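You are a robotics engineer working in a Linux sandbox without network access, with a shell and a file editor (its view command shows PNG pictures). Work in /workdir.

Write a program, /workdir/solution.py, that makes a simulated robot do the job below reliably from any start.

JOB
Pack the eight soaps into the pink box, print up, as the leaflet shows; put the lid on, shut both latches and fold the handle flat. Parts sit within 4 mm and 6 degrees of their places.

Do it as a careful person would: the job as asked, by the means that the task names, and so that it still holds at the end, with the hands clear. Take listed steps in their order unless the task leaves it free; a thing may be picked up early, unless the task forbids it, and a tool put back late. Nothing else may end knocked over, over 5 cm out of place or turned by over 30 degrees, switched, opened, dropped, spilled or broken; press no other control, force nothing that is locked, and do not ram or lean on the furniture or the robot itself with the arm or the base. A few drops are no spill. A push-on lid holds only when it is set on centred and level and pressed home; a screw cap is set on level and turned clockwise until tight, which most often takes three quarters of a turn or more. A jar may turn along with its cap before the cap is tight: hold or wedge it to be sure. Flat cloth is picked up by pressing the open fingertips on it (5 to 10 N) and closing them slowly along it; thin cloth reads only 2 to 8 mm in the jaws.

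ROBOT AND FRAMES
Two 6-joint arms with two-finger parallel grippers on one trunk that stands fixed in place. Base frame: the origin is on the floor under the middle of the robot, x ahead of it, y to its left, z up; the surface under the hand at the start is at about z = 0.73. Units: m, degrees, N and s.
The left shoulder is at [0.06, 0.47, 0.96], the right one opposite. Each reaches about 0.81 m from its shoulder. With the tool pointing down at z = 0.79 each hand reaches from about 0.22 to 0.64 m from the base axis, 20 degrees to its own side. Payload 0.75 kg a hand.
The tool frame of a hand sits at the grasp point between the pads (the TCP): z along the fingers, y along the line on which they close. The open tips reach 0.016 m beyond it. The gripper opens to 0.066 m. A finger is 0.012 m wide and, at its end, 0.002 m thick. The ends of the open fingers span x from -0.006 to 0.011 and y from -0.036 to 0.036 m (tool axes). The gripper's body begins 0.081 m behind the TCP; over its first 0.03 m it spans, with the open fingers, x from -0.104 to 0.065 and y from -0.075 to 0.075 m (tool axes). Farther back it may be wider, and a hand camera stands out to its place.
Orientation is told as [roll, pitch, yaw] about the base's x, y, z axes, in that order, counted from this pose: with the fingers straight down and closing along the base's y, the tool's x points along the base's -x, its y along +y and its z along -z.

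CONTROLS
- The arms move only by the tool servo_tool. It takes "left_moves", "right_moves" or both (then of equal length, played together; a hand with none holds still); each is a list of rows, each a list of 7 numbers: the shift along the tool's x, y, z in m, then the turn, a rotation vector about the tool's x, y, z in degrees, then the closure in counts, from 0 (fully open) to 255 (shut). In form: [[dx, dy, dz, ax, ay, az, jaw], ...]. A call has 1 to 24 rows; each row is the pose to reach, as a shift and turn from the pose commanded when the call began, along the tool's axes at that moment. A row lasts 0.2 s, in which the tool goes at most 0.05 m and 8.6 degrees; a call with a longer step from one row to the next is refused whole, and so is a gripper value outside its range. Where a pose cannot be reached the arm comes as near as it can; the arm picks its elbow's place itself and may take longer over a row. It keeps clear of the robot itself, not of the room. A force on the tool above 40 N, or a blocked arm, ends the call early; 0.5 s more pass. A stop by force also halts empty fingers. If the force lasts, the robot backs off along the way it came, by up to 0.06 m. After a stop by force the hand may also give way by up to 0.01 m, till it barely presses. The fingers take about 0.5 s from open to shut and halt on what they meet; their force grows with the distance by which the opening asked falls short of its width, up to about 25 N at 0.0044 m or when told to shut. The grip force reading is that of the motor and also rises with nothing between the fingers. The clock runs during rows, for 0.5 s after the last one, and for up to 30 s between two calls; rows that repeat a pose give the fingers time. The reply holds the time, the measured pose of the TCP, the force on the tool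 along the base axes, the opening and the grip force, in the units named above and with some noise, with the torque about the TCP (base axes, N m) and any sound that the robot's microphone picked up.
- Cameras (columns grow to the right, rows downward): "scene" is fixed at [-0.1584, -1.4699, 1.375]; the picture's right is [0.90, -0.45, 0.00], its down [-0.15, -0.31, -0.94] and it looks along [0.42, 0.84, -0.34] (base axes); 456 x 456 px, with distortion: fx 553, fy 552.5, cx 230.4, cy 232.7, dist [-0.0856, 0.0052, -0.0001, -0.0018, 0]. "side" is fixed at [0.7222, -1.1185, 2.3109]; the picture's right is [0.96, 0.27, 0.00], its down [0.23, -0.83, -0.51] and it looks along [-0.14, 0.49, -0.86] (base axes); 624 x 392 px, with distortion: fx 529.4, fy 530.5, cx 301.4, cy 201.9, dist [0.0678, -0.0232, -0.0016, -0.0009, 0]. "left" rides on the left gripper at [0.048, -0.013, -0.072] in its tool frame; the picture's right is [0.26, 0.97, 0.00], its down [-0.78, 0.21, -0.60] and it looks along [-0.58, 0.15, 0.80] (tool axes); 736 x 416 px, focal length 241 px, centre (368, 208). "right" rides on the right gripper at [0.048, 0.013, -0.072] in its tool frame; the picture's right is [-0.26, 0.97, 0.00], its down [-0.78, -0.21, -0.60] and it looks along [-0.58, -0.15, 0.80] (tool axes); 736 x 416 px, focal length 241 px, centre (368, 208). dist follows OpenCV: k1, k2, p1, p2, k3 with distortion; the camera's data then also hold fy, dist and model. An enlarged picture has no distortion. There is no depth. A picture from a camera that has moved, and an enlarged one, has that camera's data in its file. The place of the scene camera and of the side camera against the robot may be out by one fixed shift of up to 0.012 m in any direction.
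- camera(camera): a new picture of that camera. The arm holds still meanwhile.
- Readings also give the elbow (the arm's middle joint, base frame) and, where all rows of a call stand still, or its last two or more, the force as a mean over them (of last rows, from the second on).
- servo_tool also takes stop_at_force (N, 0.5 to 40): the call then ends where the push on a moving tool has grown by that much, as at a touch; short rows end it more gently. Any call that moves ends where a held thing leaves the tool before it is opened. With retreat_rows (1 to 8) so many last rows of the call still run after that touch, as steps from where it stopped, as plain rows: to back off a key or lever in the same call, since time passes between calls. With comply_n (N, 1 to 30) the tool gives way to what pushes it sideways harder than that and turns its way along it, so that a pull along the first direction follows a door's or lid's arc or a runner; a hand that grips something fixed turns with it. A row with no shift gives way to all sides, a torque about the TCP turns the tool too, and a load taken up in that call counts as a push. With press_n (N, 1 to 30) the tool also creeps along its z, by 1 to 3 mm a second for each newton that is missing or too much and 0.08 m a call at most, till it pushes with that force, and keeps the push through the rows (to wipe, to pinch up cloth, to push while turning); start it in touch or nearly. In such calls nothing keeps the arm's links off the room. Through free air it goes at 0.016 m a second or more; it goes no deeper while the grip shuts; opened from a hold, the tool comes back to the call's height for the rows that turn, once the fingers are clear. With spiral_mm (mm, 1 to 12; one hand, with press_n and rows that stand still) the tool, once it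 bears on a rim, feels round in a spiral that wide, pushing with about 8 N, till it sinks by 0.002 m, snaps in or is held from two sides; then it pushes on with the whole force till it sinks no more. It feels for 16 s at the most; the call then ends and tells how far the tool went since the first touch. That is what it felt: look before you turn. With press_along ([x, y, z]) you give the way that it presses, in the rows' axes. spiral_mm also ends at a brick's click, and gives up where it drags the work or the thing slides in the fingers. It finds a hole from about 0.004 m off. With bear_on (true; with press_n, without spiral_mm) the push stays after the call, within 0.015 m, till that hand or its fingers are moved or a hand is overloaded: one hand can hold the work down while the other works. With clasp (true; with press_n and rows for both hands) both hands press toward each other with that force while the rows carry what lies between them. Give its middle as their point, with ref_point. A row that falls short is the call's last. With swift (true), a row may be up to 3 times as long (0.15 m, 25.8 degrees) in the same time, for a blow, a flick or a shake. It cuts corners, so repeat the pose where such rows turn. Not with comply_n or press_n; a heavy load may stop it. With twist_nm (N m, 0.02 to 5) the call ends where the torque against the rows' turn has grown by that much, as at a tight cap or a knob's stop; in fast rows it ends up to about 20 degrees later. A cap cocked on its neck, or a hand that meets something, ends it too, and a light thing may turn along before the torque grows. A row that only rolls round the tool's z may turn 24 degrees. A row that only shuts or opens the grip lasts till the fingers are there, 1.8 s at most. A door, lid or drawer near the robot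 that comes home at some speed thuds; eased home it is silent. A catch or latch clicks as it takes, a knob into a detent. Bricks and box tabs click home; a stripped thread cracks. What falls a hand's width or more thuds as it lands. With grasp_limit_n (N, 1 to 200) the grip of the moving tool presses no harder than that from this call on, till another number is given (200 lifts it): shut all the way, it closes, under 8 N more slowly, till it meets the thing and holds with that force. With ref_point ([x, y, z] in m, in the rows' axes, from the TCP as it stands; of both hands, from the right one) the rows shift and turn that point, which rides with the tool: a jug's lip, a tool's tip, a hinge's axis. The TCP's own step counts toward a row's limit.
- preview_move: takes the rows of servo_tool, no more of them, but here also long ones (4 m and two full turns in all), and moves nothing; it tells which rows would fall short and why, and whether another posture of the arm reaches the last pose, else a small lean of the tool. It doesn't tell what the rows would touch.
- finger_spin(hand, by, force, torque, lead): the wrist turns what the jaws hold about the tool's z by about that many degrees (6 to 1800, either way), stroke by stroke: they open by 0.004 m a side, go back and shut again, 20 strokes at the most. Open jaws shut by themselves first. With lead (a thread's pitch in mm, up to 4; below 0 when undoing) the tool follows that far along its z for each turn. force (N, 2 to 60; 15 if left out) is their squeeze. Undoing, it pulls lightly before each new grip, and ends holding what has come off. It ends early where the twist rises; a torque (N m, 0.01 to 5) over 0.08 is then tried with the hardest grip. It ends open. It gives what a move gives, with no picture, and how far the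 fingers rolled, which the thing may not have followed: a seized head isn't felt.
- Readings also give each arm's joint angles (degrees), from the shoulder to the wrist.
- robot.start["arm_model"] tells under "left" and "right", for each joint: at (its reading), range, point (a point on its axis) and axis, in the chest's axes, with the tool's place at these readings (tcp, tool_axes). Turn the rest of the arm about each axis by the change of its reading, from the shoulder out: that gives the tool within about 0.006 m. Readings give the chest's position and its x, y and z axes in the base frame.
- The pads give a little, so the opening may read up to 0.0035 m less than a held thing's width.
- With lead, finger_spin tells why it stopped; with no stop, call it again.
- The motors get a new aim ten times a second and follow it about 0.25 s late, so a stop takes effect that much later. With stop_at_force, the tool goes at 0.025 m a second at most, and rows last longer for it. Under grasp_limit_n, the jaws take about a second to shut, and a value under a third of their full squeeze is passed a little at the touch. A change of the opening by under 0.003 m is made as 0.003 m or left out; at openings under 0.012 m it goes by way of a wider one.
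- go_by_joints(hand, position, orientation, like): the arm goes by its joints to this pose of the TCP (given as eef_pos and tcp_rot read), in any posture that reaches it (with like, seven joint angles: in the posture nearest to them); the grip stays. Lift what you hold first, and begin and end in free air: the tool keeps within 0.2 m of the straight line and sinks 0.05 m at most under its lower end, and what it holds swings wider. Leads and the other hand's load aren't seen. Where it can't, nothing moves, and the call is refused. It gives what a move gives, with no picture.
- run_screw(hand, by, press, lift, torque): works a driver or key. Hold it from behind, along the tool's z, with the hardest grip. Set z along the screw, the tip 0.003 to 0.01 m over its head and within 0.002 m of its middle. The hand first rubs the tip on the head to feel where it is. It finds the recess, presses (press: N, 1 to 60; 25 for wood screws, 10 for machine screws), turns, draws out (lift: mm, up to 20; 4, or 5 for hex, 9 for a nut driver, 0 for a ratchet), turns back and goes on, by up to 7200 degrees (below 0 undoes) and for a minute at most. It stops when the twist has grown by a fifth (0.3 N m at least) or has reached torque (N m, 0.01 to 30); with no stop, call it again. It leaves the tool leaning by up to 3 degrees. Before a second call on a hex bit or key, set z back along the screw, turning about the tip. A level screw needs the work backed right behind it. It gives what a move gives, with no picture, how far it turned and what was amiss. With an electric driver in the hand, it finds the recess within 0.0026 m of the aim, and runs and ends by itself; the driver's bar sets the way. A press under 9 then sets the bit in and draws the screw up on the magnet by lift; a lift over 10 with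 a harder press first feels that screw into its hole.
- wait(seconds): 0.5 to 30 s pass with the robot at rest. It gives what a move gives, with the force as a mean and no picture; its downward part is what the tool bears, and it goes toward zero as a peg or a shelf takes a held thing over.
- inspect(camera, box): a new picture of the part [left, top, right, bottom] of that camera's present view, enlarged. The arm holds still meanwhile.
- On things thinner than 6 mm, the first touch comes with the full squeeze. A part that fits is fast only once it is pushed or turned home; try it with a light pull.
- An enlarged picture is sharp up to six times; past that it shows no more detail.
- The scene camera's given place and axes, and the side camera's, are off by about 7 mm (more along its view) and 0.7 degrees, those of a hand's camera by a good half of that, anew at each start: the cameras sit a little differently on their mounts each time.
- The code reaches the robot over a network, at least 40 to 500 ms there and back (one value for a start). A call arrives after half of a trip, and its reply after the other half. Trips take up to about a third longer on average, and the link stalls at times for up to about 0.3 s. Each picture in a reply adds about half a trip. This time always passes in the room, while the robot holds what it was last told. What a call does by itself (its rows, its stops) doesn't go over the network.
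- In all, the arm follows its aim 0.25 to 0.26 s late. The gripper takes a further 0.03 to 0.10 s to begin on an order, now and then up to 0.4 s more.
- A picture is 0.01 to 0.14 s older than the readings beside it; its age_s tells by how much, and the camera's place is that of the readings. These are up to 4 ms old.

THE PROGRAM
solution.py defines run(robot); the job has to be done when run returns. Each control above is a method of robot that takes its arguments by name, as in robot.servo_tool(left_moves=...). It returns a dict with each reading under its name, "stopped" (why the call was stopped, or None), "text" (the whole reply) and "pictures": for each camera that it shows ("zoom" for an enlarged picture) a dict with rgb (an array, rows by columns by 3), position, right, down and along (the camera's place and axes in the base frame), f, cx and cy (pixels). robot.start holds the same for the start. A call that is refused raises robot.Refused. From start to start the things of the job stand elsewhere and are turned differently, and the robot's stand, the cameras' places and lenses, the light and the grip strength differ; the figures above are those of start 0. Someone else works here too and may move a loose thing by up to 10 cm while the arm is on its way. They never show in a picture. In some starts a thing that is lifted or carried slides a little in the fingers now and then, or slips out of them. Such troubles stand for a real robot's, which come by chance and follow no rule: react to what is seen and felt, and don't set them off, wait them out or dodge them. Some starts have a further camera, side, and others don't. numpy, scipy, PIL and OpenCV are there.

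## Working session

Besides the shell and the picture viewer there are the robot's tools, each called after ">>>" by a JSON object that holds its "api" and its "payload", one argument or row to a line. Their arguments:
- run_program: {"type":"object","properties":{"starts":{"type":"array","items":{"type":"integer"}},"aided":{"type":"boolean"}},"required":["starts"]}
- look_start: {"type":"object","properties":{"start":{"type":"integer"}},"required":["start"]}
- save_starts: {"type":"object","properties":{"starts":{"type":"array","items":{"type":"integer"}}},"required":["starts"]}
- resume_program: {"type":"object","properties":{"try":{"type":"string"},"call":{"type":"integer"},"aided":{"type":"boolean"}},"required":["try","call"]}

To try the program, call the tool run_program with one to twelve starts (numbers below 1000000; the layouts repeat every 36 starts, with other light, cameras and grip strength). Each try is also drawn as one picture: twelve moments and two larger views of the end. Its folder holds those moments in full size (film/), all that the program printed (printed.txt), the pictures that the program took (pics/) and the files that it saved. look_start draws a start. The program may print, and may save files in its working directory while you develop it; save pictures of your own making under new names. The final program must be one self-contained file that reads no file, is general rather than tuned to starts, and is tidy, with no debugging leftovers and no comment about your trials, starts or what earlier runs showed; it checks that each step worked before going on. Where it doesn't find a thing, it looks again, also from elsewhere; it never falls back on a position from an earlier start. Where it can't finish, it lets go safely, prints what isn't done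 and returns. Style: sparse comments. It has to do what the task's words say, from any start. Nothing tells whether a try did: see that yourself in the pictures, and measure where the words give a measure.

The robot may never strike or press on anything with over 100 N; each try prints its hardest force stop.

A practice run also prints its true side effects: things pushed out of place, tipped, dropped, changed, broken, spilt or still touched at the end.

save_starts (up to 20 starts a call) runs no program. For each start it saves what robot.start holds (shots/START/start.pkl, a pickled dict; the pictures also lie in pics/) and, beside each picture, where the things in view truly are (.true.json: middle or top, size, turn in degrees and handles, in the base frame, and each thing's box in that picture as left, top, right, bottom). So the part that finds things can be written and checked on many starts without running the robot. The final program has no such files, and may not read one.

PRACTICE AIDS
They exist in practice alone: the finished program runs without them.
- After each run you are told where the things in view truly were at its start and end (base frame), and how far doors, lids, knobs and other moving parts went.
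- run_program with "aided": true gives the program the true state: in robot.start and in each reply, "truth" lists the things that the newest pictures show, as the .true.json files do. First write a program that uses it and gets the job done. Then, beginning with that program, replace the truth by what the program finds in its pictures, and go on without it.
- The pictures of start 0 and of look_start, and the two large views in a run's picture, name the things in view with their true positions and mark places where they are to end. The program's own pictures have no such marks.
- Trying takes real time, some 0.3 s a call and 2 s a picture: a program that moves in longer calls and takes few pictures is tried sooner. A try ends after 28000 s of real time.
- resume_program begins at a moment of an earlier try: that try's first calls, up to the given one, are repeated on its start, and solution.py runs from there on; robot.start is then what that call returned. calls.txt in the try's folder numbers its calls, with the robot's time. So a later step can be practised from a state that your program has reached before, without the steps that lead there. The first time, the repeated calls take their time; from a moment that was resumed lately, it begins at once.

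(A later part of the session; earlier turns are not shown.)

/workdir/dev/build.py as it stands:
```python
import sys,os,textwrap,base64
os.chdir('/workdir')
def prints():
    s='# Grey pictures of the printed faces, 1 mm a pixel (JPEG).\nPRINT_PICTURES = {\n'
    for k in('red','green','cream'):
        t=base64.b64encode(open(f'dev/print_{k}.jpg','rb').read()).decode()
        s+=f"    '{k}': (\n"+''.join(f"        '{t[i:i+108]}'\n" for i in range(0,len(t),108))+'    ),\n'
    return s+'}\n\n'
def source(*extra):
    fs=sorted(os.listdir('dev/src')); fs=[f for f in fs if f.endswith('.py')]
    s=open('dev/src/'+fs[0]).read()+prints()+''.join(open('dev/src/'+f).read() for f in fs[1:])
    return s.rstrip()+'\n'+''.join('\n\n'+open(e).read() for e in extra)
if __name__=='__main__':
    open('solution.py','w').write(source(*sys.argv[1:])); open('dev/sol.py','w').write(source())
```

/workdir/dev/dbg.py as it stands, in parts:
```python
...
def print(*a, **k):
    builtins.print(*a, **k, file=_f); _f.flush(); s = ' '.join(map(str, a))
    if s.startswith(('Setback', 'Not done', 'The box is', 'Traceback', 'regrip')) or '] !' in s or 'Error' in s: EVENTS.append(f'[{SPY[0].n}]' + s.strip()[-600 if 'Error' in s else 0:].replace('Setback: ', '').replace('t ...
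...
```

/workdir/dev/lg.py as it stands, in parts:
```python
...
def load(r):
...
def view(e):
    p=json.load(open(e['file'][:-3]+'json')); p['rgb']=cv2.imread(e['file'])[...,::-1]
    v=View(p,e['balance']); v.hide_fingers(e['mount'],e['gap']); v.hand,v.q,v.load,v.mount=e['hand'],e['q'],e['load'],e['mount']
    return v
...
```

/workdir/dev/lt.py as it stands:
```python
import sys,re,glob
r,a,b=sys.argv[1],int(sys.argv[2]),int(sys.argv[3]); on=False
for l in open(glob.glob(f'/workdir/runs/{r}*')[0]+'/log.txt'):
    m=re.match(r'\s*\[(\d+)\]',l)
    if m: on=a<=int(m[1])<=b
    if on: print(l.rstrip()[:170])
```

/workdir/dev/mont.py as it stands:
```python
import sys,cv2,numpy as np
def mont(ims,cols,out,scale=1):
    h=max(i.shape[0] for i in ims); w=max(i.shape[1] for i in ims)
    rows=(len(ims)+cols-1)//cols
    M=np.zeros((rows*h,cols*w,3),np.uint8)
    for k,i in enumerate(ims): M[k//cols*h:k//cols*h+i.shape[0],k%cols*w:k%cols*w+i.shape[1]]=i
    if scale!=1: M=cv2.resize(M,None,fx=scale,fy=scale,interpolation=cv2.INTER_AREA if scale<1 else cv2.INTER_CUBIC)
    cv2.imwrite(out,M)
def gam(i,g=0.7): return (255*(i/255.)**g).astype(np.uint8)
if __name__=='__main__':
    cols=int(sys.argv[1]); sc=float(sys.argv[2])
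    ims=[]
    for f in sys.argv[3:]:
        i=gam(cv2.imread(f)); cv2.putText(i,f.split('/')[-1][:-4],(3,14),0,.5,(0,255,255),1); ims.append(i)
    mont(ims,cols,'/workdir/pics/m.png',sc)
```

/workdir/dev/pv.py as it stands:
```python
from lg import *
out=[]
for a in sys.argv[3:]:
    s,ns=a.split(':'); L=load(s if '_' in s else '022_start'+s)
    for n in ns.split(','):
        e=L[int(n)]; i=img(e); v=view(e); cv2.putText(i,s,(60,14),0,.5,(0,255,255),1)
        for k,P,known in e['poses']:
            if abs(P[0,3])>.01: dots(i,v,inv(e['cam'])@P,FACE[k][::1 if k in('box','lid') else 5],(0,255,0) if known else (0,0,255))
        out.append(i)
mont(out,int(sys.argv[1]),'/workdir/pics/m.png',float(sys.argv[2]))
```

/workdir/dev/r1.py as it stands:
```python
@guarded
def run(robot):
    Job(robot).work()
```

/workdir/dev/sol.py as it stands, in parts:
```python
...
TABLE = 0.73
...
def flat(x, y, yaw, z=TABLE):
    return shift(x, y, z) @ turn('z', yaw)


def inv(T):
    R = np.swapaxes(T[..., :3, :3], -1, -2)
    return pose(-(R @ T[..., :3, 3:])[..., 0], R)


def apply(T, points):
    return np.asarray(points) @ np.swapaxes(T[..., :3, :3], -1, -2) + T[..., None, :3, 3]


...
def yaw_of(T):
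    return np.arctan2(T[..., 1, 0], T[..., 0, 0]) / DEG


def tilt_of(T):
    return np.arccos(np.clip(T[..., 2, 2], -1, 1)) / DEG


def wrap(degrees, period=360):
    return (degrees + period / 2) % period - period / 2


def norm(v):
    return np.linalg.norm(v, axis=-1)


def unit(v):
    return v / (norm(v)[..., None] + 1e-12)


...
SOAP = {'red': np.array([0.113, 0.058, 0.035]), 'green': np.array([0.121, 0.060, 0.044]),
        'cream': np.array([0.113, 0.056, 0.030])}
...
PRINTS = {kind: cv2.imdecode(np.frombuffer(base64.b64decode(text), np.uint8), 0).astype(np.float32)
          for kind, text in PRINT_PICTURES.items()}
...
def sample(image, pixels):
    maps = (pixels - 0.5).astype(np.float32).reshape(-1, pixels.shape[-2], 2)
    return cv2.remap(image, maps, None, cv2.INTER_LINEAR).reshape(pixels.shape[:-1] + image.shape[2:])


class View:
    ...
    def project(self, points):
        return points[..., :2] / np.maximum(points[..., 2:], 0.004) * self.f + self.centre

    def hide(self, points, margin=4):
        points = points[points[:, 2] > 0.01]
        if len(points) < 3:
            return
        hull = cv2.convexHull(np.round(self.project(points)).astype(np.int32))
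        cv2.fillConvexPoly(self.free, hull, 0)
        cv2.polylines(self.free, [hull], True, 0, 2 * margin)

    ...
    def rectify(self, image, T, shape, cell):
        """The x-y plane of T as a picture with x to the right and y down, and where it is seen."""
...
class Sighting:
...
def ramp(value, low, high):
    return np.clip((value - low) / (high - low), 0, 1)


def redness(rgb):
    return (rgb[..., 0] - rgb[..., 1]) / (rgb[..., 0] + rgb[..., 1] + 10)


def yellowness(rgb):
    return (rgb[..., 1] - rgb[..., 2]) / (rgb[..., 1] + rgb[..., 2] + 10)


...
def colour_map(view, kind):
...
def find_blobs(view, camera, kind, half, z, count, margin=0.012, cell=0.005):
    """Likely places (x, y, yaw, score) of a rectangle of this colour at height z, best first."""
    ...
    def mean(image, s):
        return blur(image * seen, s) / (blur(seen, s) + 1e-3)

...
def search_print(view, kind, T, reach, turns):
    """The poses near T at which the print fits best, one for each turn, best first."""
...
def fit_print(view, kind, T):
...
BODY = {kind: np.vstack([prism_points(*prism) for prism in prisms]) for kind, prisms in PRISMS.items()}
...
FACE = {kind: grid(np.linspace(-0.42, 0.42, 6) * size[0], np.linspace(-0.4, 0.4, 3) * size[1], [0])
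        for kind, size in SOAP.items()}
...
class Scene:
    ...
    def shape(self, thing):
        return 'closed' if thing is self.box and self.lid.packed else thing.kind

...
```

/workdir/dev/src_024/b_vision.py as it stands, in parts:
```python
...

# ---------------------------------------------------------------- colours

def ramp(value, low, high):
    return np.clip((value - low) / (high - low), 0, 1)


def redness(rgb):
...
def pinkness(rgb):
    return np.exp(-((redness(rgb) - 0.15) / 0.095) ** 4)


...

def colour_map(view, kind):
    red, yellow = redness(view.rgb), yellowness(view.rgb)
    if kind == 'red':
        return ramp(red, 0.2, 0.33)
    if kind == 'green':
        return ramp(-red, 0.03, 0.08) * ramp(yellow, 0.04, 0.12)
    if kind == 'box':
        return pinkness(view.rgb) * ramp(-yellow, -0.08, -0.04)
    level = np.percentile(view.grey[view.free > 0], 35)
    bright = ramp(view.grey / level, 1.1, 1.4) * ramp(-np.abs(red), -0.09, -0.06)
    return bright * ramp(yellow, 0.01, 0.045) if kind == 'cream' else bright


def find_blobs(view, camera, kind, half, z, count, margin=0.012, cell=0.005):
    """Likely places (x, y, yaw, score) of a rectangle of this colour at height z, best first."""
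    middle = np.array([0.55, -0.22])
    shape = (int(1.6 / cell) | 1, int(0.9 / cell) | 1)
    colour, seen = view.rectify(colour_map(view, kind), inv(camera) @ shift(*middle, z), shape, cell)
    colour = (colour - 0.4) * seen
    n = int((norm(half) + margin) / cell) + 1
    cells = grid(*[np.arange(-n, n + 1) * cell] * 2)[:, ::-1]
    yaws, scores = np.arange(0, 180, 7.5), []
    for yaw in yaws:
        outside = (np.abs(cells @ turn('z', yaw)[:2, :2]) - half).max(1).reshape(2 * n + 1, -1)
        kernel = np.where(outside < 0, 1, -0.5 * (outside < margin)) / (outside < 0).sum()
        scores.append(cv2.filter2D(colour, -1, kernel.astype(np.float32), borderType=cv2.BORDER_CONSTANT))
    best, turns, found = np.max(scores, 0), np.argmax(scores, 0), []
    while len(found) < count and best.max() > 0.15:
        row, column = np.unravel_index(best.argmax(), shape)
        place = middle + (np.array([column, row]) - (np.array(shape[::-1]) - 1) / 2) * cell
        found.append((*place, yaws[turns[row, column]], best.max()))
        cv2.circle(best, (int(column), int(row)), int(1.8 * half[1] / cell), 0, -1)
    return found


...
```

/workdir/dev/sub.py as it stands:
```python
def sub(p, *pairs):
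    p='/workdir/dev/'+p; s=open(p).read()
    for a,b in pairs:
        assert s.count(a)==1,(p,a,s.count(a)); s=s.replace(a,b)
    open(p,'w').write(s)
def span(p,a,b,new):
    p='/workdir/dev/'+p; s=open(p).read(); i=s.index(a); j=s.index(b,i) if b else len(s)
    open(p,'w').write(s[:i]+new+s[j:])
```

View /workdir/pics/m.png

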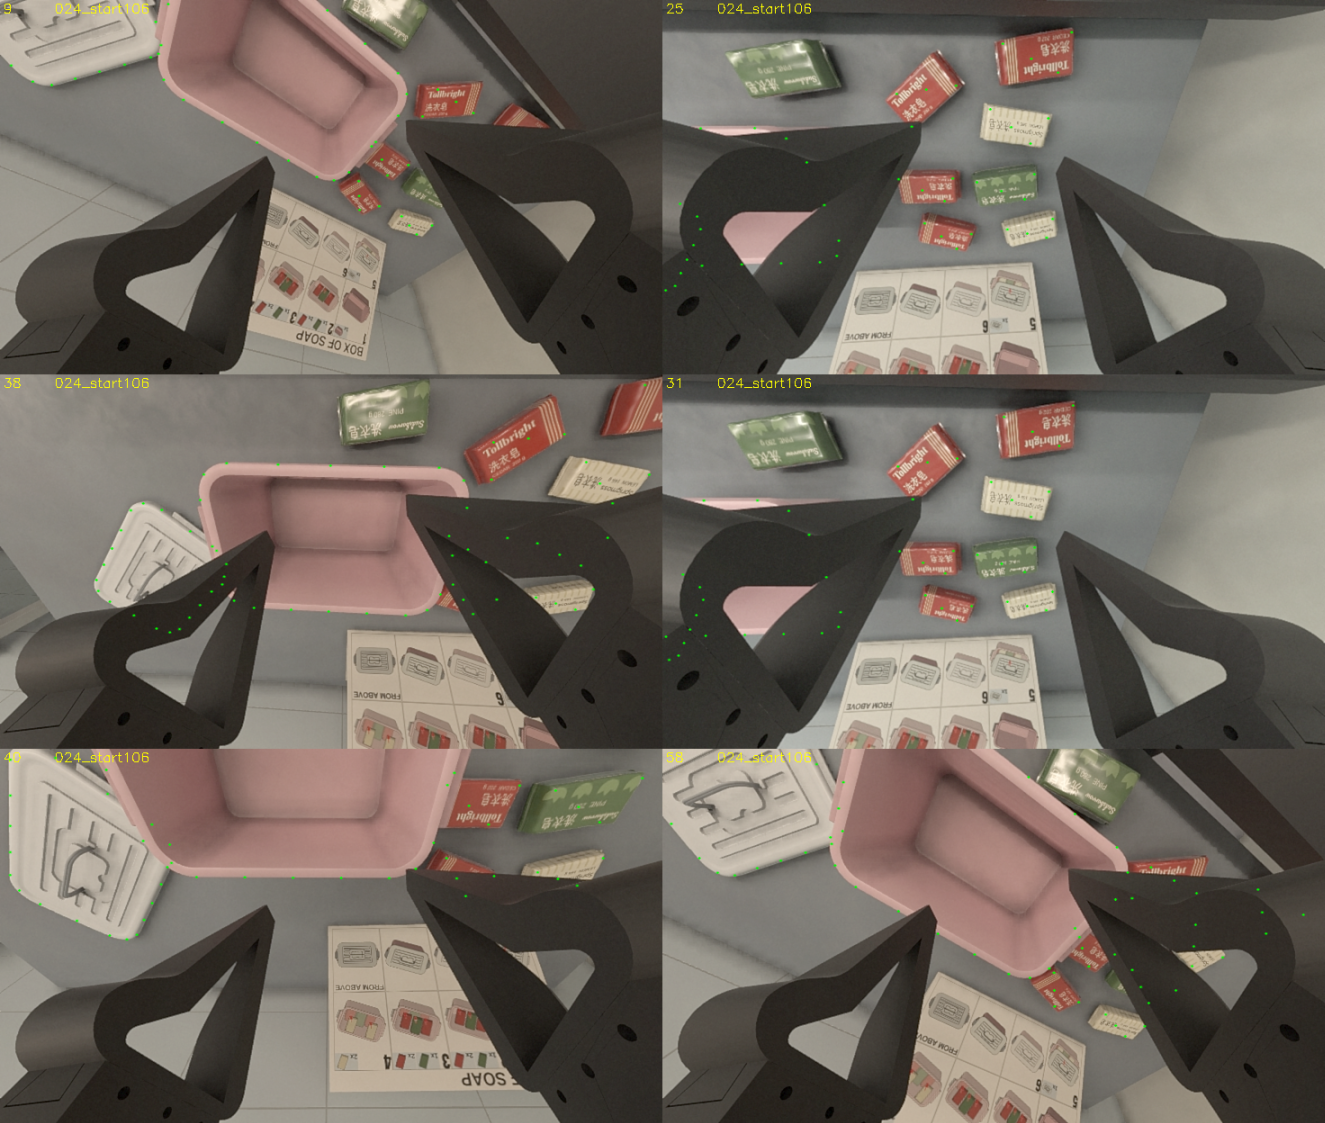

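```bash
cd /workdir/dev && cat > t42.py <<'E'
from lg import *
L=load('024_start106'); out=[]
for n in (9,25,31,38,58):
    e=L[n]; v=view(e); cam=e['cam']
    v.hide(apply(inv(cam)@e['poses'][0][1],BODY['box']),2)
    b=find_blobs(v,cam,'green',SOAP['green'][:2]/2,TABLE+.044,6)
    print(n,np.round(b,3))
    for yaw in (-82,98):
        T=inv(cam)@flat(.241,-.072,yaw,TABLE+.044)
        for g in search_print(v,'green',T,.02,[-12,-6,0,6,12])[:2]:
            s=fit_print(v,'green',g)
            if s: s=fit_print(v,'green',s.T)
            print('   ',yaw,((cam@g)[:2,3]).round(3),yaw_of(cam@g).round(),s and (round(s.match,2),round(s.seen,2),(cam@s.T)[:3,3].round(3),tilt_of(cam@s.T).round()))
        if yaw==-82:
            p,seen=v.rectify(v.rgb,T,(81,151),.001); c,_=v.rectify(colour_map(v,'green'),T,(81,151),.001)
            out.append(cv2.resize(np.hstack([p[...,::-1],np.dstack([c*255]*3)]),None,fx=2,fy=2).astype(np.uint8))
out.append(cv2.resize(np.dstack([np.pad(PRINTS['green'],((0,81-PRINTS['green'].shape[0]),(0,302-PRINTS['green'].shape[1])))]*3),None,fx=2,fy=2).astype(np.uint8))
mont(out,2,'/workdir/pics/m.png',1)
E
python t42.py
```

```text
9 []
    -82 [ 0.253 -0.086] -82.0 (np.float32(0.79), np.float32(0.38), array([ 0.254, -0.087,  0.78 ]), np.float64(7.0))
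    -82 [ 0.251 -0.086] -88.0 (np.float32(0.79), np.float32(0.38), array([ 0.254, -0.087,  0.779]), np.float64(7.0))
    98 [ 0.248 -0.061] 98.0 (np.float32(0.41), np.float32(0.5), array([ 0.248, -0.062,  0.77 ]), np.float64(6.0))
    98 [ 0.247 -0.06 ] 92.0 (np.float32(0.4), np.float32(0.5), array([ 0.249, -0.063,  0.773]), np.float64(11.0))
25 [[ 0.425  0.235 97.5    0.315]]
    -82 [ 0.244 -0.08 ] -82.0 (np.float32(0.8), np.float32(0.92), array([ 0.244, -0.079,  0.775]), np.float64(0.0))
    -82 [ 0.243 -0.078] -88.0 (np.float32(0.8), np.float32(0.92), array([ 0.244, -0.079,  0.775]), np.float64(0.0))
    98 [ 0.24 -0.08] 98.0 (np.float32(0.43), np.float32(0.92), array([ 0.242, -0.077,  0.78 ]), np.float64(1.0))
    98 [ 0.241 -0.08 ] 92.0 (np.float32(0.43), np.float32(0.92), array([ 0.242, -0.077,  0.78 ]), np.float64(1.0))
31 [[ 0.425  0.235 97.5    0.311]]
    -82 [ 0.244 -0.078] -82.0 (np.float32(0.82), np.float32(0.92), array([ 0.244, -0.078,  0.775]), np.float64(0.0))
    -82 [ 0.243 -0.078] -88.0 (np.float32(0.82), np.float32(0.92), array([ 0.244, -0.078,  0.775]), np.float64(0.0))
    98 [ 0.24  -0.078] 98.0 (np.float32(0.43), np.float32(0.92), array([ 0.242, -0.077,  0.779]), np.float64(1.0))
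    98 [ 0.239 -0.078] 92.0 (np.float32(0.43), np.float32(0.92), array([ 0.242, -0.076,  0.78 ]), np.float64(1.0))
38 []
    -82 [ 0.244 -0.078] -82.0 (np.float32(0.76), np.float32(0.74), array([ 0.243, -0.078,  0.775]), np.float64(3.0))
    -82 [ 0.245 -0.079] -76.0 (np.float32(0.76), np.float32(0.74), array([ 0.243, -0.078,  0.775]), np.float64(3.0))
    98 [ 0.238 -0.08 ] 98.0 (np.float32(0.25), np.float32(0.75), array([ 0.241, -0.078,  0.778]), np.float64(24.0))
    98 [ 0.239 -0.078] 92.0 (np.float32(0.26), np.float32(0.74), array([ 0.241, -0.078,  0.781]), np.float64(27.0))
58 []
    -82 [ 0.244 -0.08 ] -82.0 (np.float32(0.81), np.float32(0.65), array([ 0.244, -0.079,  0.776]), np.float64(1.0))
    -82 [ 0.243 -0.08 ] -88.0 (np.float32(0.81), np.float32(0.65), array([ 0.244, -0.079,  0.776]), np.float64(1.0))
    98 [ 0.24 -0.08] 98.0 (np.float32(0.4), np.float32(0.66), array([ 0.24 , -0.077,  0.766]), np.float64(12.0))
    98 [ 0.241 -0.08 ] 104.0 (np.float32(0.39), np.float32(0.66), array([ 0.24 , -0.077,  0.767]), np.float64(11.0))
```

View /workdir/pics/m.png

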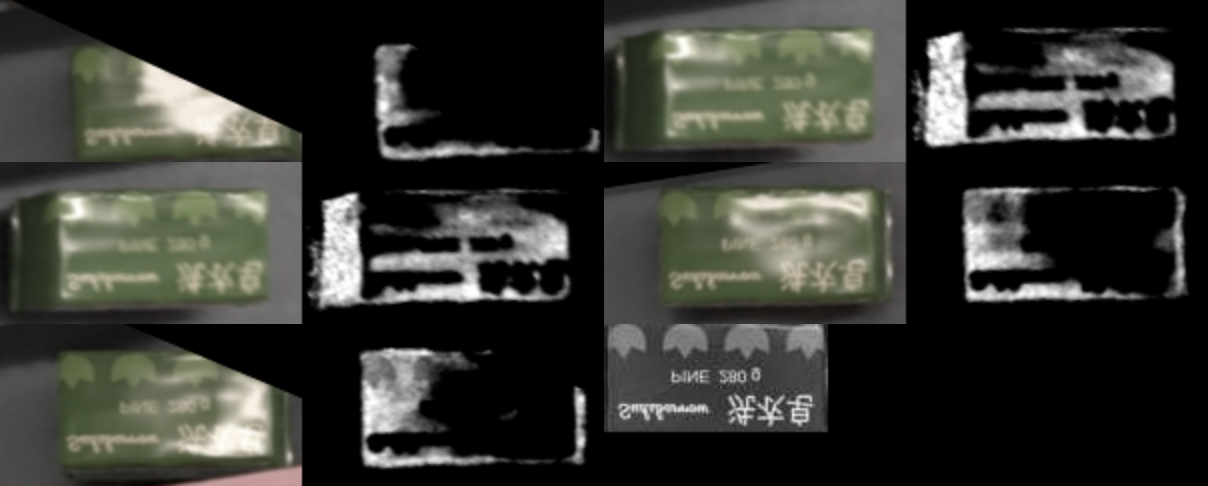

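```bash
cd /workdir/dev && cat > t43.py <<'E'
from lg import *
import sol
KIND={35:'red',44:'green',30:'cream'}
old=sol.colour_map
def new(view,kind):
    red, yellow = redness(view.rgb), yellowness(view.rgb)
    level = np.percentile(view.grey[view.free > 0], 35)
    bright = ramp(view.grey / level, 1.1, 1.4) * ramp(-np.abs(red), -0.09, -0.06)
    if kind=='red': return np.maximum(ramp(red,0.2,0.33),0.4*bright)
    if kind=='green': return np.maximum(ramp(yellow-red,0.06,0.14)*ramp(-red,-0.015,0.015),0.4*bright)
    return old(view,kind)
res={}
for d in sorted(glob.glob('/workdir/runs/02[24]*')):
    r=os.path.basename(d); L=load(r); es=[e for e in L.values() if e['grasp'] is None and e['file']][:12]
    for e in es:
        v=view(e); cam=e['cam']
        if e['poses'][0][2]: v.hide(apply(inv(cam)@e['poses'][0][1],BODY['box']),2)
        tr=[(KIND[round(t['size'][2]*1000)],flat(*t['centre'][:2],t['yaw'],t['foot_top_z'][1])) for t in e['truth'] if t['name']=='soap pack' and t['foot_top_z'][0]<.7315]
        for kind in sys.argv[1:]:
            ts=[]
            for k,T in tr:
                P=apply(T,FACE[k]); l=apply(inv(cam),P); rays=cam[:3,3]-P
                if k==kind and ((sample(v.free,v.project(l))>.99)&(l[:,2]>.02)&(unit(rays)[:,2]>.55)&(norm(rays)<.5)).mean()>.8: ts.append(T)
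            for name,f in(('old',old),('new',new)):
                sol.colour_map=f; b=np.array(find_blobs(v,cam,kind,SOAP[kind][:2]/2,TABLE+SOAP[kind][2],6)).reshape(-1,4)
                R=res.setdefault((kind,name),dict(hit=[],fp=0,n=0,miss=[]))
                for T in ts:
                    ok=(norm(b[:,:2]-T[:2,3])<.03)&(np.abs(wrap(b[:,2]-yaw_of(T),180))<18)
                    R['hit'].append(b[ok,3].max() if ok.any() else 0)
                    if not ok.any(): R['miss'].append((r[-3:],e['n'],T[:2,3].round(2).tolist()))
                R['n']+=1; R['fp']+=sum(min([norm(x[:2]-T[:2,3]) for k,T in tr if k==kind]+[1])>.07 for x in b)
for k,R in res.items():
    h=np.array(R['hit']); print(k,len(h),'recall',(h>0).mean().round(3),'pct',np.percentile(h,[10,25,50]).round(2),'fp/pic',round(R['fp']/R['n'],2),R['miss'][:14])
E
(python t43.py green & python t43.py red cream; wait)
```

```text
Traceback (most recent call last):
  File "/workdir/dev/t43.py", line 25, in <module>
    sol.colour_map=f; b=np.array(find_blobs(v,cam,kind,SOAP[kind][:2]/2,TABLE+SOAP[kind][2],6)).reshape(-1,4)
                                 ~~~~~~~~~~^^^^^^^^^^^^^^^^^^^^^^^^^^^^^^^^^^^^^^^^^^^^^^^^^^^
  File "/workdir/dev/sol.py", line 367, in find_blobs
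    colour, seen = view.rectify(colour_map(view, kind), inv(camera) @ shift(*middle, z), shape, cell)
                                ~~~~~~~~~~^^^^^^^^^^^^
  File "/workdir/dev/t43.py", line 7, in new
    level = np.percentile(view.grey[view.free > 0], 35)
IndexError: index -1 is out of bounds for axis 0 with size 0
Traceback (most recent call last):
  File "/workdir/dev/t43.py", line 25, in <module>
    sol.colour_map=f; b=np.array(find_blobs(v,cam,kind,SOAP[kind][:2]/2,TABLE+SOAP[kind][2],6)).reshape(-1,4)
                                 ~~~~~~~~~~^^^^^^^^^^^^^^^^^^^^^^^^^^^^^^^^^^^^^^^^^^^^^^^^^^^
  File "/workdir/dev/sol.py", line 367, in find_blobs
    colour, seen = view.rectify(colour_map(view, kind), inv(camera) @ shift(*middle, z), shape, cell)
                                ~~~~~~~~~~^^^^^^^^^^^^
  File "/workdir/dev/t43.py", line 7, in new
    level = np.percentile(view.grey[view.free > 0], 35)
IndexError: index -1 is out of bounds for axis 0 with size 0
```

```bash
cd /workdir/dev && sed -i 's/view.grey\[view.free > 0\], 35/view.grey[view.free == view.free.max()], 35/' src/b_vision.py t43.py && cd .. && python dev/build.py dev/dbg.py dev/r1.py && cd dev && (python t43.py green & python t43.py red cream; wait)
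```

```text
('green', 'old') 142 recall 0.789 pct [0.   0.18 0.32] fp/pic 0.02 [('102', 20, [0.28, 0.02]), ('104', 23, [0.3, -0.05]), ('104', 25, [0.47, 0.18]), ('104', 27, [0.3, -0.05]), ('105', 22, [0.32, -0.04]), ('106', 10, [0.24, -0.07]), ('106', 31, [0.24, -0.07]), ('106', 33, [0.24, -0.07]), ('107', 10, [0.26, 0.03]), ('109', 23, [0.24, 0.13]), ('109', 29, [0.24, 0.13]), ('110', 30, [0.34, -0.16]), ('111', 22, [0.28, -0.05]), ('111', 26, [0.28, -0.05])]
('green', 'new') 142 recall 1.0 pct [0.4  0.52 0.55] fp/pic 0.18 []
('red', 'old') 237 recall 0.945 pct [0.2  0.24 0.27] fp/pic 0.05 [('105', 8, [0.47, -0.11]), ('107', 10, [0.23, 0.18]), ('107', 17, [0.57, -0.19]), ('107', 34, [0.23, 0.18]), ('108', 20, [0.46, 0.04]), ('108', 26, [0.61, 0.04]), ('109', 21, [0.29, 0.0]), ('111', 57, [0.54, -0.12]), ('107', 26, [0.23, 0.18]), ('110', 22, [0.46, 0.12]), ('115', 11, [0.56, -0.02]), ('115', 30, [0.36, -0.01]), ('119', 11, [0.68, -0.1])]
('red', 'new') 237 recall 0.945 pct [0.2  0.24 0.27] fp/pic 0.04 [('105', 8, [0.47, -0.11]), ('107', 10, [0.23, 0.18]), ('107', 17, [0.57, -0.19]), ('107', 34, [0.23, 0.18]), ('108', 20, [0.46, 0.04]), ('108', 26, [0.61, 0.04]), ('109', 21, [0.29, 0.0]), ('111', 57, [0.54, -0.12]), ('107', 26, [0.23, 0.18]), ('110', 22, [0.46, 0.12]), ('115', 11, [0.56, -0.02]), ('115', 30, [0.36, -0.01]), ('119', 11, [0.68, -0.1])]
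('cream', 'old') 129 recall 1.0 pct [0.52 0.57 0.59] fp/pic 3.16 []
('cream', 'new') 129 recall 1.0 pct [0.52 0.57 0.59] fp/pic 3.16 []
```

```bash
cd /workdir/dev && sed -i "s/    if kind=='red': return .*/    if kind=='red': return np.maximum(ramp(red,0.08,0.22),0.4*bright)/" t43.py && python t43.py red
```

```text
('red', 'old') 237 recall 0.945 pct [0.2  0.24 0.27] fp/pic 0.05 [('105', 8, [0.47, -0.11]), ('107', 10, [0.23, 0.18]), ('107', 17, [0.57, -0.19]), ('107', 34, [0.23, 0.18]), ('108', 20, [0.46, 0.04]), ('108', 26, [0.61, 0.04]), ('109', 21, [0.29, 0.0]), ('111', 57, [0.54, -0.12]), ('107', 26, [0.23, 0.18]), ('110', 22, [0.46, 0.12]), ('115', 11, [0.56, -0.02]), ('115', 30, [0.36, -0.01]), ('119', 11, [0.68, -0.1])]
('red', 'new') 237 recall 0.996 pct [0.45 0.49 0.52] fp/pic 0.41 [('105', 8, [0.47, -0.11])]
```

```bash
cd /workdir/dev && python lt.py 024_start110 520 640 | grep -v "^at " | cut -c1-150 | tail -60; python lt.py 024_start111 480 640 | grep -v "^at " | cut -c1-150 | tail -60
```

```text
   [524] r sees   tip in lid [-0.5  0.9 34.9] [0.5 1.  0.1]
   [532] r sees   tip in lid [-1.6  4.6 30.6] [0.8 5.9 3.6]
lid [ -5.8   2.8 145. ] 4.8 [-0.2 -0.7  7.3] [([0.391, -0.247, 0.88], -82.0, 0), ([0.39, -0.245, 0.805], -82.0, 0)]
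   [535] r sees   tip in lid [-0.6  1.6 34.8] [0.6 1.4 0.2]
   [543] r sees   tip in lid [-0.6  1.5 34.8] [0.6 1.4 0.1]
   [547] r sees   tip in lid [-1.7  2.8 31.2] [0.5 6.1 3.4]
lid [ -2.4   4.7 145.4] 4.8 [2.1 0.3 0.6] [([0.388, -0.244, 0.88], -82.0, 0), ([0.39, -0.245, 0.805], -82.0, 0)]
   [550] r sees   tip in lid [-0.4  2.8 34.1] [0.8 0.7 0.1]
   [554] r sees   tip in lid [-0.4  2.8 34. ] [0.8 0.7 0.2]
   [562] r sees   tip in lid [-1.   8.6 31.9] [1.6 3.2 1.1]
lid [  0.6  -3.2 149.2] 2.1 [ 1.2 -1.9 19.4] [([0.4, -0.241, 0.886], -82.0, 4), ([0.39, -0.245, 0.805], -82.0, 0)]
   [565] r sees   tip in lid [-0.7  5.5 33.5] [1.2 1.8 0.2]
   [574] r sees   tip in lid [-1.2  3.7 31.4] [0.8 4.3 2. ]
   [581] r sees   tip in lid [-2.   7.4 29.7] [ 1.6  7.5 -0.2]
lid [  6.7  -0.6 149.7] 2.5 [-1.4  0.1 15.1] [([0.393, -0.237, 0.888], -80.0, 3), ([0.39, -0.245, 0.805], -82.0, 0)]
   [584] r sees   tip in lid [-1.9  5.4 29.8] [1.3 7.  0.1]
   [591] r sees   tip in lid [-1.7  3.2 29.9] [0.9 6.2 0.3]
   [596] r sees   tip in lid [-1.4  4.8 37.1] [ 1.1  4.7 -0. ]
lid [ -3.6  -5.  140.9] 3.0 [-0.9 -3.3 17. ] [([0.394, -0.249, 0.889], -82.0, 4), ([0.39, -0.244, 0.805], -82.0, 0)]
   [599] r sees   tip in lid [-1.3  2.2 36.8] [ 0.6  4.6 -0. ]
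Setback: the lid does not go down
   [602] r sees  lost:l
   [604] r sees  lost:l
   [606] r sees  lost:l
   [607] ! stopped in row 10 (right hand): the held thing left the tool; the commanded pose is now the measured one
Setback: the right arm was stopped
   [609] r sees b0.82 c0.95 g0.86 c0.93 lost:l
   [611] r sees l1.00
   [613] r sees b0.90 c0.93 g0.87 c0.92 l0.88
   [616] r sees g0.89
   [618] r sees
   [620] r sees
   [628] r sees   tip in lid [-0.7 -0.3 38.7] [   0.2    0.9 -179.9]
   [632] r sees   tip in lid [-0.7  0.1 38.7] [   0.1    0.9 -179.9]
   [639] r sees   tip in lid [-0.7  0.8 38.7] [   0.     0.9 -179.9]
surprise 4 [ 1.5  0.2 -0.7]
   [506] l sees b0.64
surprise 2 [-1.3  0.4  0. ]
stroke left 0 88 [ -46.8064   18.5709   59.1944 -128.0007   48.9198   55.1467]
   [511] l sees b0.69
surprise 25 [-2.8  1.2 -1.1]
   [526] ! heard: click
   [529] l sees b1.00
surprise 2 [ 2.6  0.1 -1.1]
lip 11 0.092 0.018
latch True False [('ll', 0.0), ('ch', 88.9), ('rl', 0.0), [0.472, -0.266, -82.0]]
Setback: a latch has not shut
   [532] l sees b1.00
surprise 0 [-0.4  0.7 -1.1]
   [535] l sees
surprise 0 [-0.1  0.1 -1. ]
Setback: the box is not where it was
   [539] r sees b1.00
   [543] l sees b0.99
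surprise 1 [-0.9  2.  -0.9]
   [546] l sees b0.55
surprise 6 [-0.  -1.5 -0.9]
stroke left 0 88 [ -46.3708   18.1505   58.9736 -127.6777   50.0018   55.4353]
   [550] l sees
surprise 6 [-0.2  0.2 -0.9]
   [575] l sees b1.00
surprise 6 [-7.3 -4.2 -0.7]
lip 12 0.166 0.011
latch False True [('ll', 0.0), ('ch', 88.9), ('rl', 0.0), [0.475, -0.272, -83.0]]
   [578] l sees b0.99
surprise 0 [-0.1  1.  -1.3]
   [581] l sees
surprise 0 [ 0.3  0.7 -0.9]
Setback: the box is not where it was
   [585] r sees b1.00
   [589] l sees b0.98
surprise 1 [ 0.4  2.1 -0.5]
   [592] l sees
surprise 1 [-0.3 -0.1 -1.2]
Setback: the box is not where it was
   [596] r sees b1.00
   [600] l sees b0.99
surprise 1 [-0.2  1.  -0.8]
   [603] l sees b0.52
surprise 6 [-0.5 -1.3 -0.8]
stroke left 0 88 [ -46.2136   16.3449   54.9167 -125.1555   49.2793   52.5423]
   [608] l sees
surprise 6 [ 0.1  0.6 -1.1]
   [627] l sees b1.00
surprise 7 [-9.3 -4.6 -1.6]
lip 10 0.15 0.012
latch False True [('ll', 0.0), ('ch', 88.9), ('rl', 0.0), [0.478, -0.281, -84.0]]
   [630] l sees b1.00
surprise 0 [-1.1  0.3 -1. ]
   [632] l sees
surprise 0 [ 0.7  0.5 -1. ]
Setback: the box is not where it was
   [636] r sees b1.00
   [640] l sees b0.98
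surprise 1 [ 1.6  1.7 -1. ]
```

```bash
cd /workdir/dev && python - <<'E'
from sub import *
span('src/b_vision.py','def colour_map(view, kind):','def find_blobs','''def colour_map(view, kind):
    red, yellow = redness(view.rgb), yellowness(view.rgb)
    if kind == 'box':
        return pinkness(view.rgb) * ramp(-yellow, -0.08, -0.04)
    level = np.percentile(view.grey[view.free == view.free.max()], 35)
    bright = ramp(view.grey / level, 1.1, 1.4) * ramp(-np.abs(red), -0.09, -0.06)
    # White print and glare count neither for nor against a coloured wrapper.
    if kind == 'red':
        return np.maximum(ramp(red, 0.08, 0.22), NEUTRAL * bright)
    if kind == 'green':
        return np.maximum(ramp(yellow - red, 0.06, 0.14) * ramp(-red, -0.015, 0.015), NEUTRAL * bright)
    return bright * ramp(yellow, 0.01, 0.045) if kind == 'cream' else bright


''')
sub('src/b_vision.py',('colour = (colour - 0.4) * seen','colour = (colour - NEUTRAL) * seen'),
('''# ---------------------------------------------------------------- colours

''','''# ---------------------------------------------------------------- colours

NEUTRAL = 0.4


'''))
E
python pv.py 2 0.9 024_start111:529,535,546,550 024_start110:$(grep -B3 "box is not where" ../runs/024_start110/log.txt | grep -oP '\[\K\d+(?=\] . sees)' | head -2 | paste -sd,); python lt.py 024_start110 640 800 | grep -v "^at " | cut -c1-130 | head -60
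```

```text
   [647] r sees   tip in lid [ 0.4 -5.  33.3] [   0.7    5.6 -176.5]
lid [ -4.    2.8 145.9] 4.9 [-1.2 -1.2 13.3] [([0.391, -0.244, 0.88], -82.0, 0), ([0.39, -0.244, 0.805], -82.0, 0)]
   [650] r sees   tip in lid [-0.7 -1.1 38.3] [   0.3    0.9 -179.9]
   [656] r sees   tip in lid [-0.7 -0.3 38.4] [   0.2    0.9 -179.9]
   [663] r sees   tip in lid [ 0.7 -4.9 32.7] [   0.9    7.  -177.6]
lid [  2.2   0.4 149.7] 5.7 [-2.5 -0.7 17.5] [([0.392, -0.239, 0.885], -82.0, 2), ([0.39, -0.244, 0.805], -82.0, 0)]
Setback: the lid does not go down
   [667] r sees   tip in lid [ 0.  -2.4 35.5] [   0.6    3.8 -179.8]
   [670] r sees   tip in lid [-0.  -2.1 35.6] [   0.6    3.8 -179.8]
   [675] r sees b0.90 c0.92 g0.87 c0.93 l1.00
   [678] r sees b0.98 g0.91 c0.95
   [680] r sees
   [688] r sees   tip in lid [ 1.5  0.3 39.9] [   0.5    1.1 -179.9]
   [692] r sees   tip in lid [ 1.5  0.3 39.9] [   0.5    1.1 -179.9]
   [699] r sees   tip in lid [ 1.4  0.3 39.9] [   0.5    1.1 -179.9]
   [703] r sees   tip in lid [ 1.5 -2.2 39.6] [   0.9    1.5 -179.9]
lid [  0.7  -0.6 140.6] 0.4 [ 0.5 -0.1 12.8] [([0.391, -0.243, 0.88], -82.0, 0), ([0.39, -0.244, 0.805], -82.0, 0)]
   [707] r sees b1.00
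-- checkpoint 707 cpu 59 wall 1075
   [710] r sees b0.88
surprise 20 [ 6.  -0.3  0.3]
   [713] r sees b0.79
surprise 3 [ 0.8 -2.1  1.2]
stroke right 0 88 [-19.3243  32.2216  91.2557  66.4043 102.9604 -59.9249]
   [718] r sees b0.87
surprise 18 [-1.9 -0.6  0.3]
   [732] ! heard: click
   [735] r sees b0.88
surprise 2 [ 3.8  1.7 -1.7]
lip 9 0.456 -0.009
latch True True [('rl', 0.0), ('ch', 91.7), ('ll', 167.7), [0.39, -0.244, -82.0]]
-- checkpoint 735 cpu 59 wall 1113
   [738] l sees b0.90
surprise 3 [-2.7 -1.   0.2]
   [741] l sees b0.63
surprise 2 [ 2.3 -0.5 -0.1]
stroke left 0 88 [ -51.7477   27.866    80.7721 -140.0759   56.1848   64.258 ]
   [745] l sees b0.76
surprise 23 [ 2.4 -1.7 -0.1]
   [761] ! heard: click
   [763] l sees b0.89
surprise 3 [-2.9  1.4 -0.5]
lip 8 0.086 0.019
latch True False [('ll', 0.0), ('ch', 91.7), ('rl', 0.0), [0.39, -0.244, -82.0]]
Setback: a latch has not shut
   [766] l sees b0.86
surprise 1 [ 1.2 -0.4 -0.3]
   [769] l sees
surprise 1 [ 0.4 -0.2 -0.9]
Setback: the box is not where it was
   [773] r sees b1.00
   [776] l sees b0.89
surprise 1 [ 0.8 -1.6 -0. ]
   [778] l sees
surprise 1 [ 0.5 -0.1 -0.5]
Setback: the box is not where it was
   [782] r sees b1.00
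   [786] l sees b0.91
surprise 0 [ 0.7 -1.  -0.3]
   [789] l sees
```

View /workdir/pics/m.png

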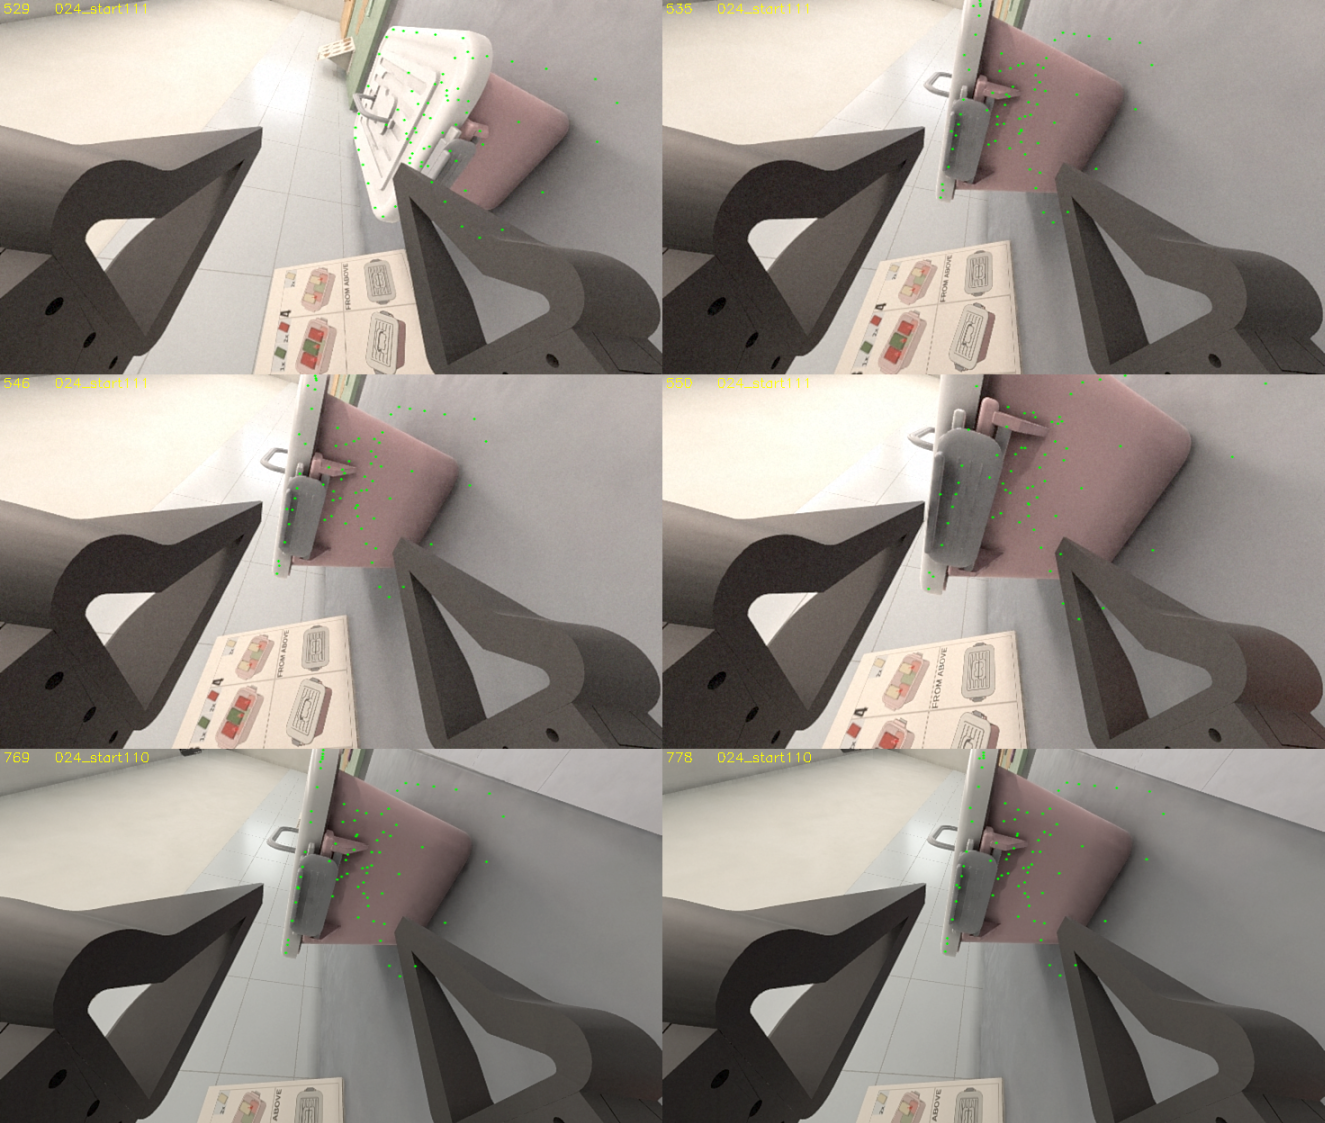

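```bash
cd /workdir/runs && grep -h -A1 "^lip" 0*/log.txt | grep -v "^--" | paste - - | cut -c1-130 | head -70; grep -c "latch False" 02*/log.txt | grep -v ":0"
```

```text
lip 12 0.485 0.004	latch True True [('ll', 0.0), ('ch', 84.9), ('rl', 167.7), [0.425, -0.266, 97.0]]
lip 12 0.377 -0.004	latch False True [('rl', 44.7), ('ch', 84.9), ('ll', 0.0), [0.426, -0.266, 97.0]]
lip 12 0.371 0.011	latch True True [('rl', 0.0), ('ch', 84.9), ('ll', 0.0), [0.426, -0.267, 97.0]]
lip 10 0.348 -0.001	latch True True [('rl', 0.0), ('ch', 92.0), [0.425, -0.256, -87.0]]
lip 10 0.457 -0.007	latch False True [('ll', 124.9), ('ch', 92.0), ('rl', 0.0), [0.425, -0.256, -87.0]]
lip 13 0.422 0.001	latch True True [('ll', 0.0), ('ch', 92.0), ('rl', 0.0), [0.425, -0.256, -87.0]]
lip 4 0.376 0.005	latch True False [('ll', 0.0), ('ch', 90.5), ('rl', 167.8), [0.415, -0.223, 99.0]]
lip 9 0.369 0.002	latch False True [('ll', 0.0), ('ch', 90.5), ('rl', 167.7), [0.414, -0.214, 99.0]]
lip 8 0.34 0.007	latch False True [('ll', 0.0), ('ch', 90.5), ('rl', 167.7), [0.413, -0.209, 99.0]]
lip 10 0.503 0.003	latch True True [('rl', 0.0), ('ch', 90.5), ('ll', 0.0), [0.414, -0.212, 99.0]]
lip 9 0.385 -0.002	latch True True [('rl', 0.0), ('ch', 85.8), ('ll', 167.9), [0.472, -0.245, -91.0]]
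lip 14 0.277 0.007	latch True True [('ll', 0.0), ('ch', 85.8), ('rl', 0.0), [0.473, -0.246, -91.0]]
lip 8 0.575 0.007	latch True True [('rl', 0.0), ('ch', 92.0), ('ll', 167.7), [0.419, -0.254, -81.0]]
lip 6 0.421 0.023	latch True True [('ll', 0.0), ('ch', 92.0), ('rl', 0.0), [0.421, -0.256, -81.0]]
lip 6 0.258 0.01	latch True True [('ll', 0.0), ('ch', 90.2), [0.468, -0.27, 104.0]]
lip 9 0.315 0.007	latch True True [('rl', 0.0), ('ch', 90.2), ('ll', 0.0), [0.468, -0.27, 104.0]]
lip 9 0.248 0.008	latch True True [('ll', 0.0), ('ch', 92.0), ('rl', 167.8), [0.407, -0.266, 98.0]]
lip 10 0.333 0.011	latch True True [('rl', 0.0), ('ll', 0.0), ('ch', 92.0), [0.408, -0.268, 98.0]]
lip 12 0.342 0.007	latch True True [('rl', 0.0), ('ch', 90.4), ('ll', 167.8), [0.435, -0.278, -84.0]]
lip 8 0.287 0.014	latch True True [('ll', 0.0), ('ch', 90.4), ('rl', 0.0), [0.435, -0.278, -84.0]]
lip 9 0.456 -0.009	latch True True [('rl', 0.0), ('ch', 91.7), ('ll', 167.7), [0.39, -0.244, -82.0]]
lip 8 0.086 0.019	latch True False [('ll', 0.0), ('ch', 91.7), ('rl', 0.0), [0.39, -0.244, -82.0]]
lip 8 0.427 -0.005	latch True True [('rl', 0.0), ('ch', 88.9), ('ll', 167.8), [0.472, -0.266, -82.0]]
lip 11 0.092 0.018	latch True False [('ll', 0.0), ('ch', 88.9), ('rl', 0.0), [0.472, -0.266, -82.0]]
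lip 12 0.166 0.011	latch False True [('ll', 0.0), ('ch', 88.9), ('rl', 0.0), [0.475, -0.272, -83.0]]
lip 10 0.15 0.012	latch False True [('ll', 0.0), ('ch', 88.9), ('rl', 0.0), [0.478, -0.281, -84.0]]
lip 10 0.235 0.011	latch True True [('rl', 0.0), ('ch', 85.3), [0.46, -0.274, -83.0]]
lip 8 0.251 0.012	latch True True [('ll', 0.0), ('ch', 85.3), ('rl', 0.0), [0.46, -0.274, -83.0]]
lip 10 0.4 -0.001	latch True True [('rl', 0.0), ('ch', 59.1), ('ll', 167.7), [0.428, -0.297, -83.0]]
lip 8 0.365 -0.006	latch False True [('ll', 135.7), ('ch', 59.1), ('rl', 0.0), [0.428, -0.297, -83.0]]
lip 10 0.366 0.005	latch True True [('ll', 0.0), ('ch', 59.1), ('rl', 0.0), [0.428, -0.297, -83.0]]
lip 14 0.368 0.009	latch True True [('rl', 0.0), ('ch', 85.6), ('ll', 167.8), [0.424, -0.263, -81.0]]
lip 8 0.422 0.007	latch False True [('ll', 121.3), ('ch', 85.6), ('rl', 0.0), [0.424, -0.263, -81.0]]
lip 6 0.41 0.018	latch True True [('ll', 0.0), ('ch', 85.6), ('rl', 0.0), [0.424, -0.263, -81.0]]
lip 16 0.207 0.017	latch True True [('rl', 0.0), ('ch', 89.2), ('ll', 167.8), [0.406, -0.289, -82.0]]
lip 12 0.435 0.007	latch False True [('ll', 128.7), ('rl', 0.0), ('ch', 89.2), [0.406, -0.289, -82.0]]
lip 13 0.566 0.015	latch True True [('ll', 0.0), ('rl', 0.0), ('ch', 89.2), [0.406, -0.289, -82.0]]
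022_start101/log.txt:1
022_start102/log.txt:1
022_start103/log.txt:2
024_start111/log.txt:2
024_start115/log.txt:1
024_start125/log.txt:1
024_start131/log.txt:1
```

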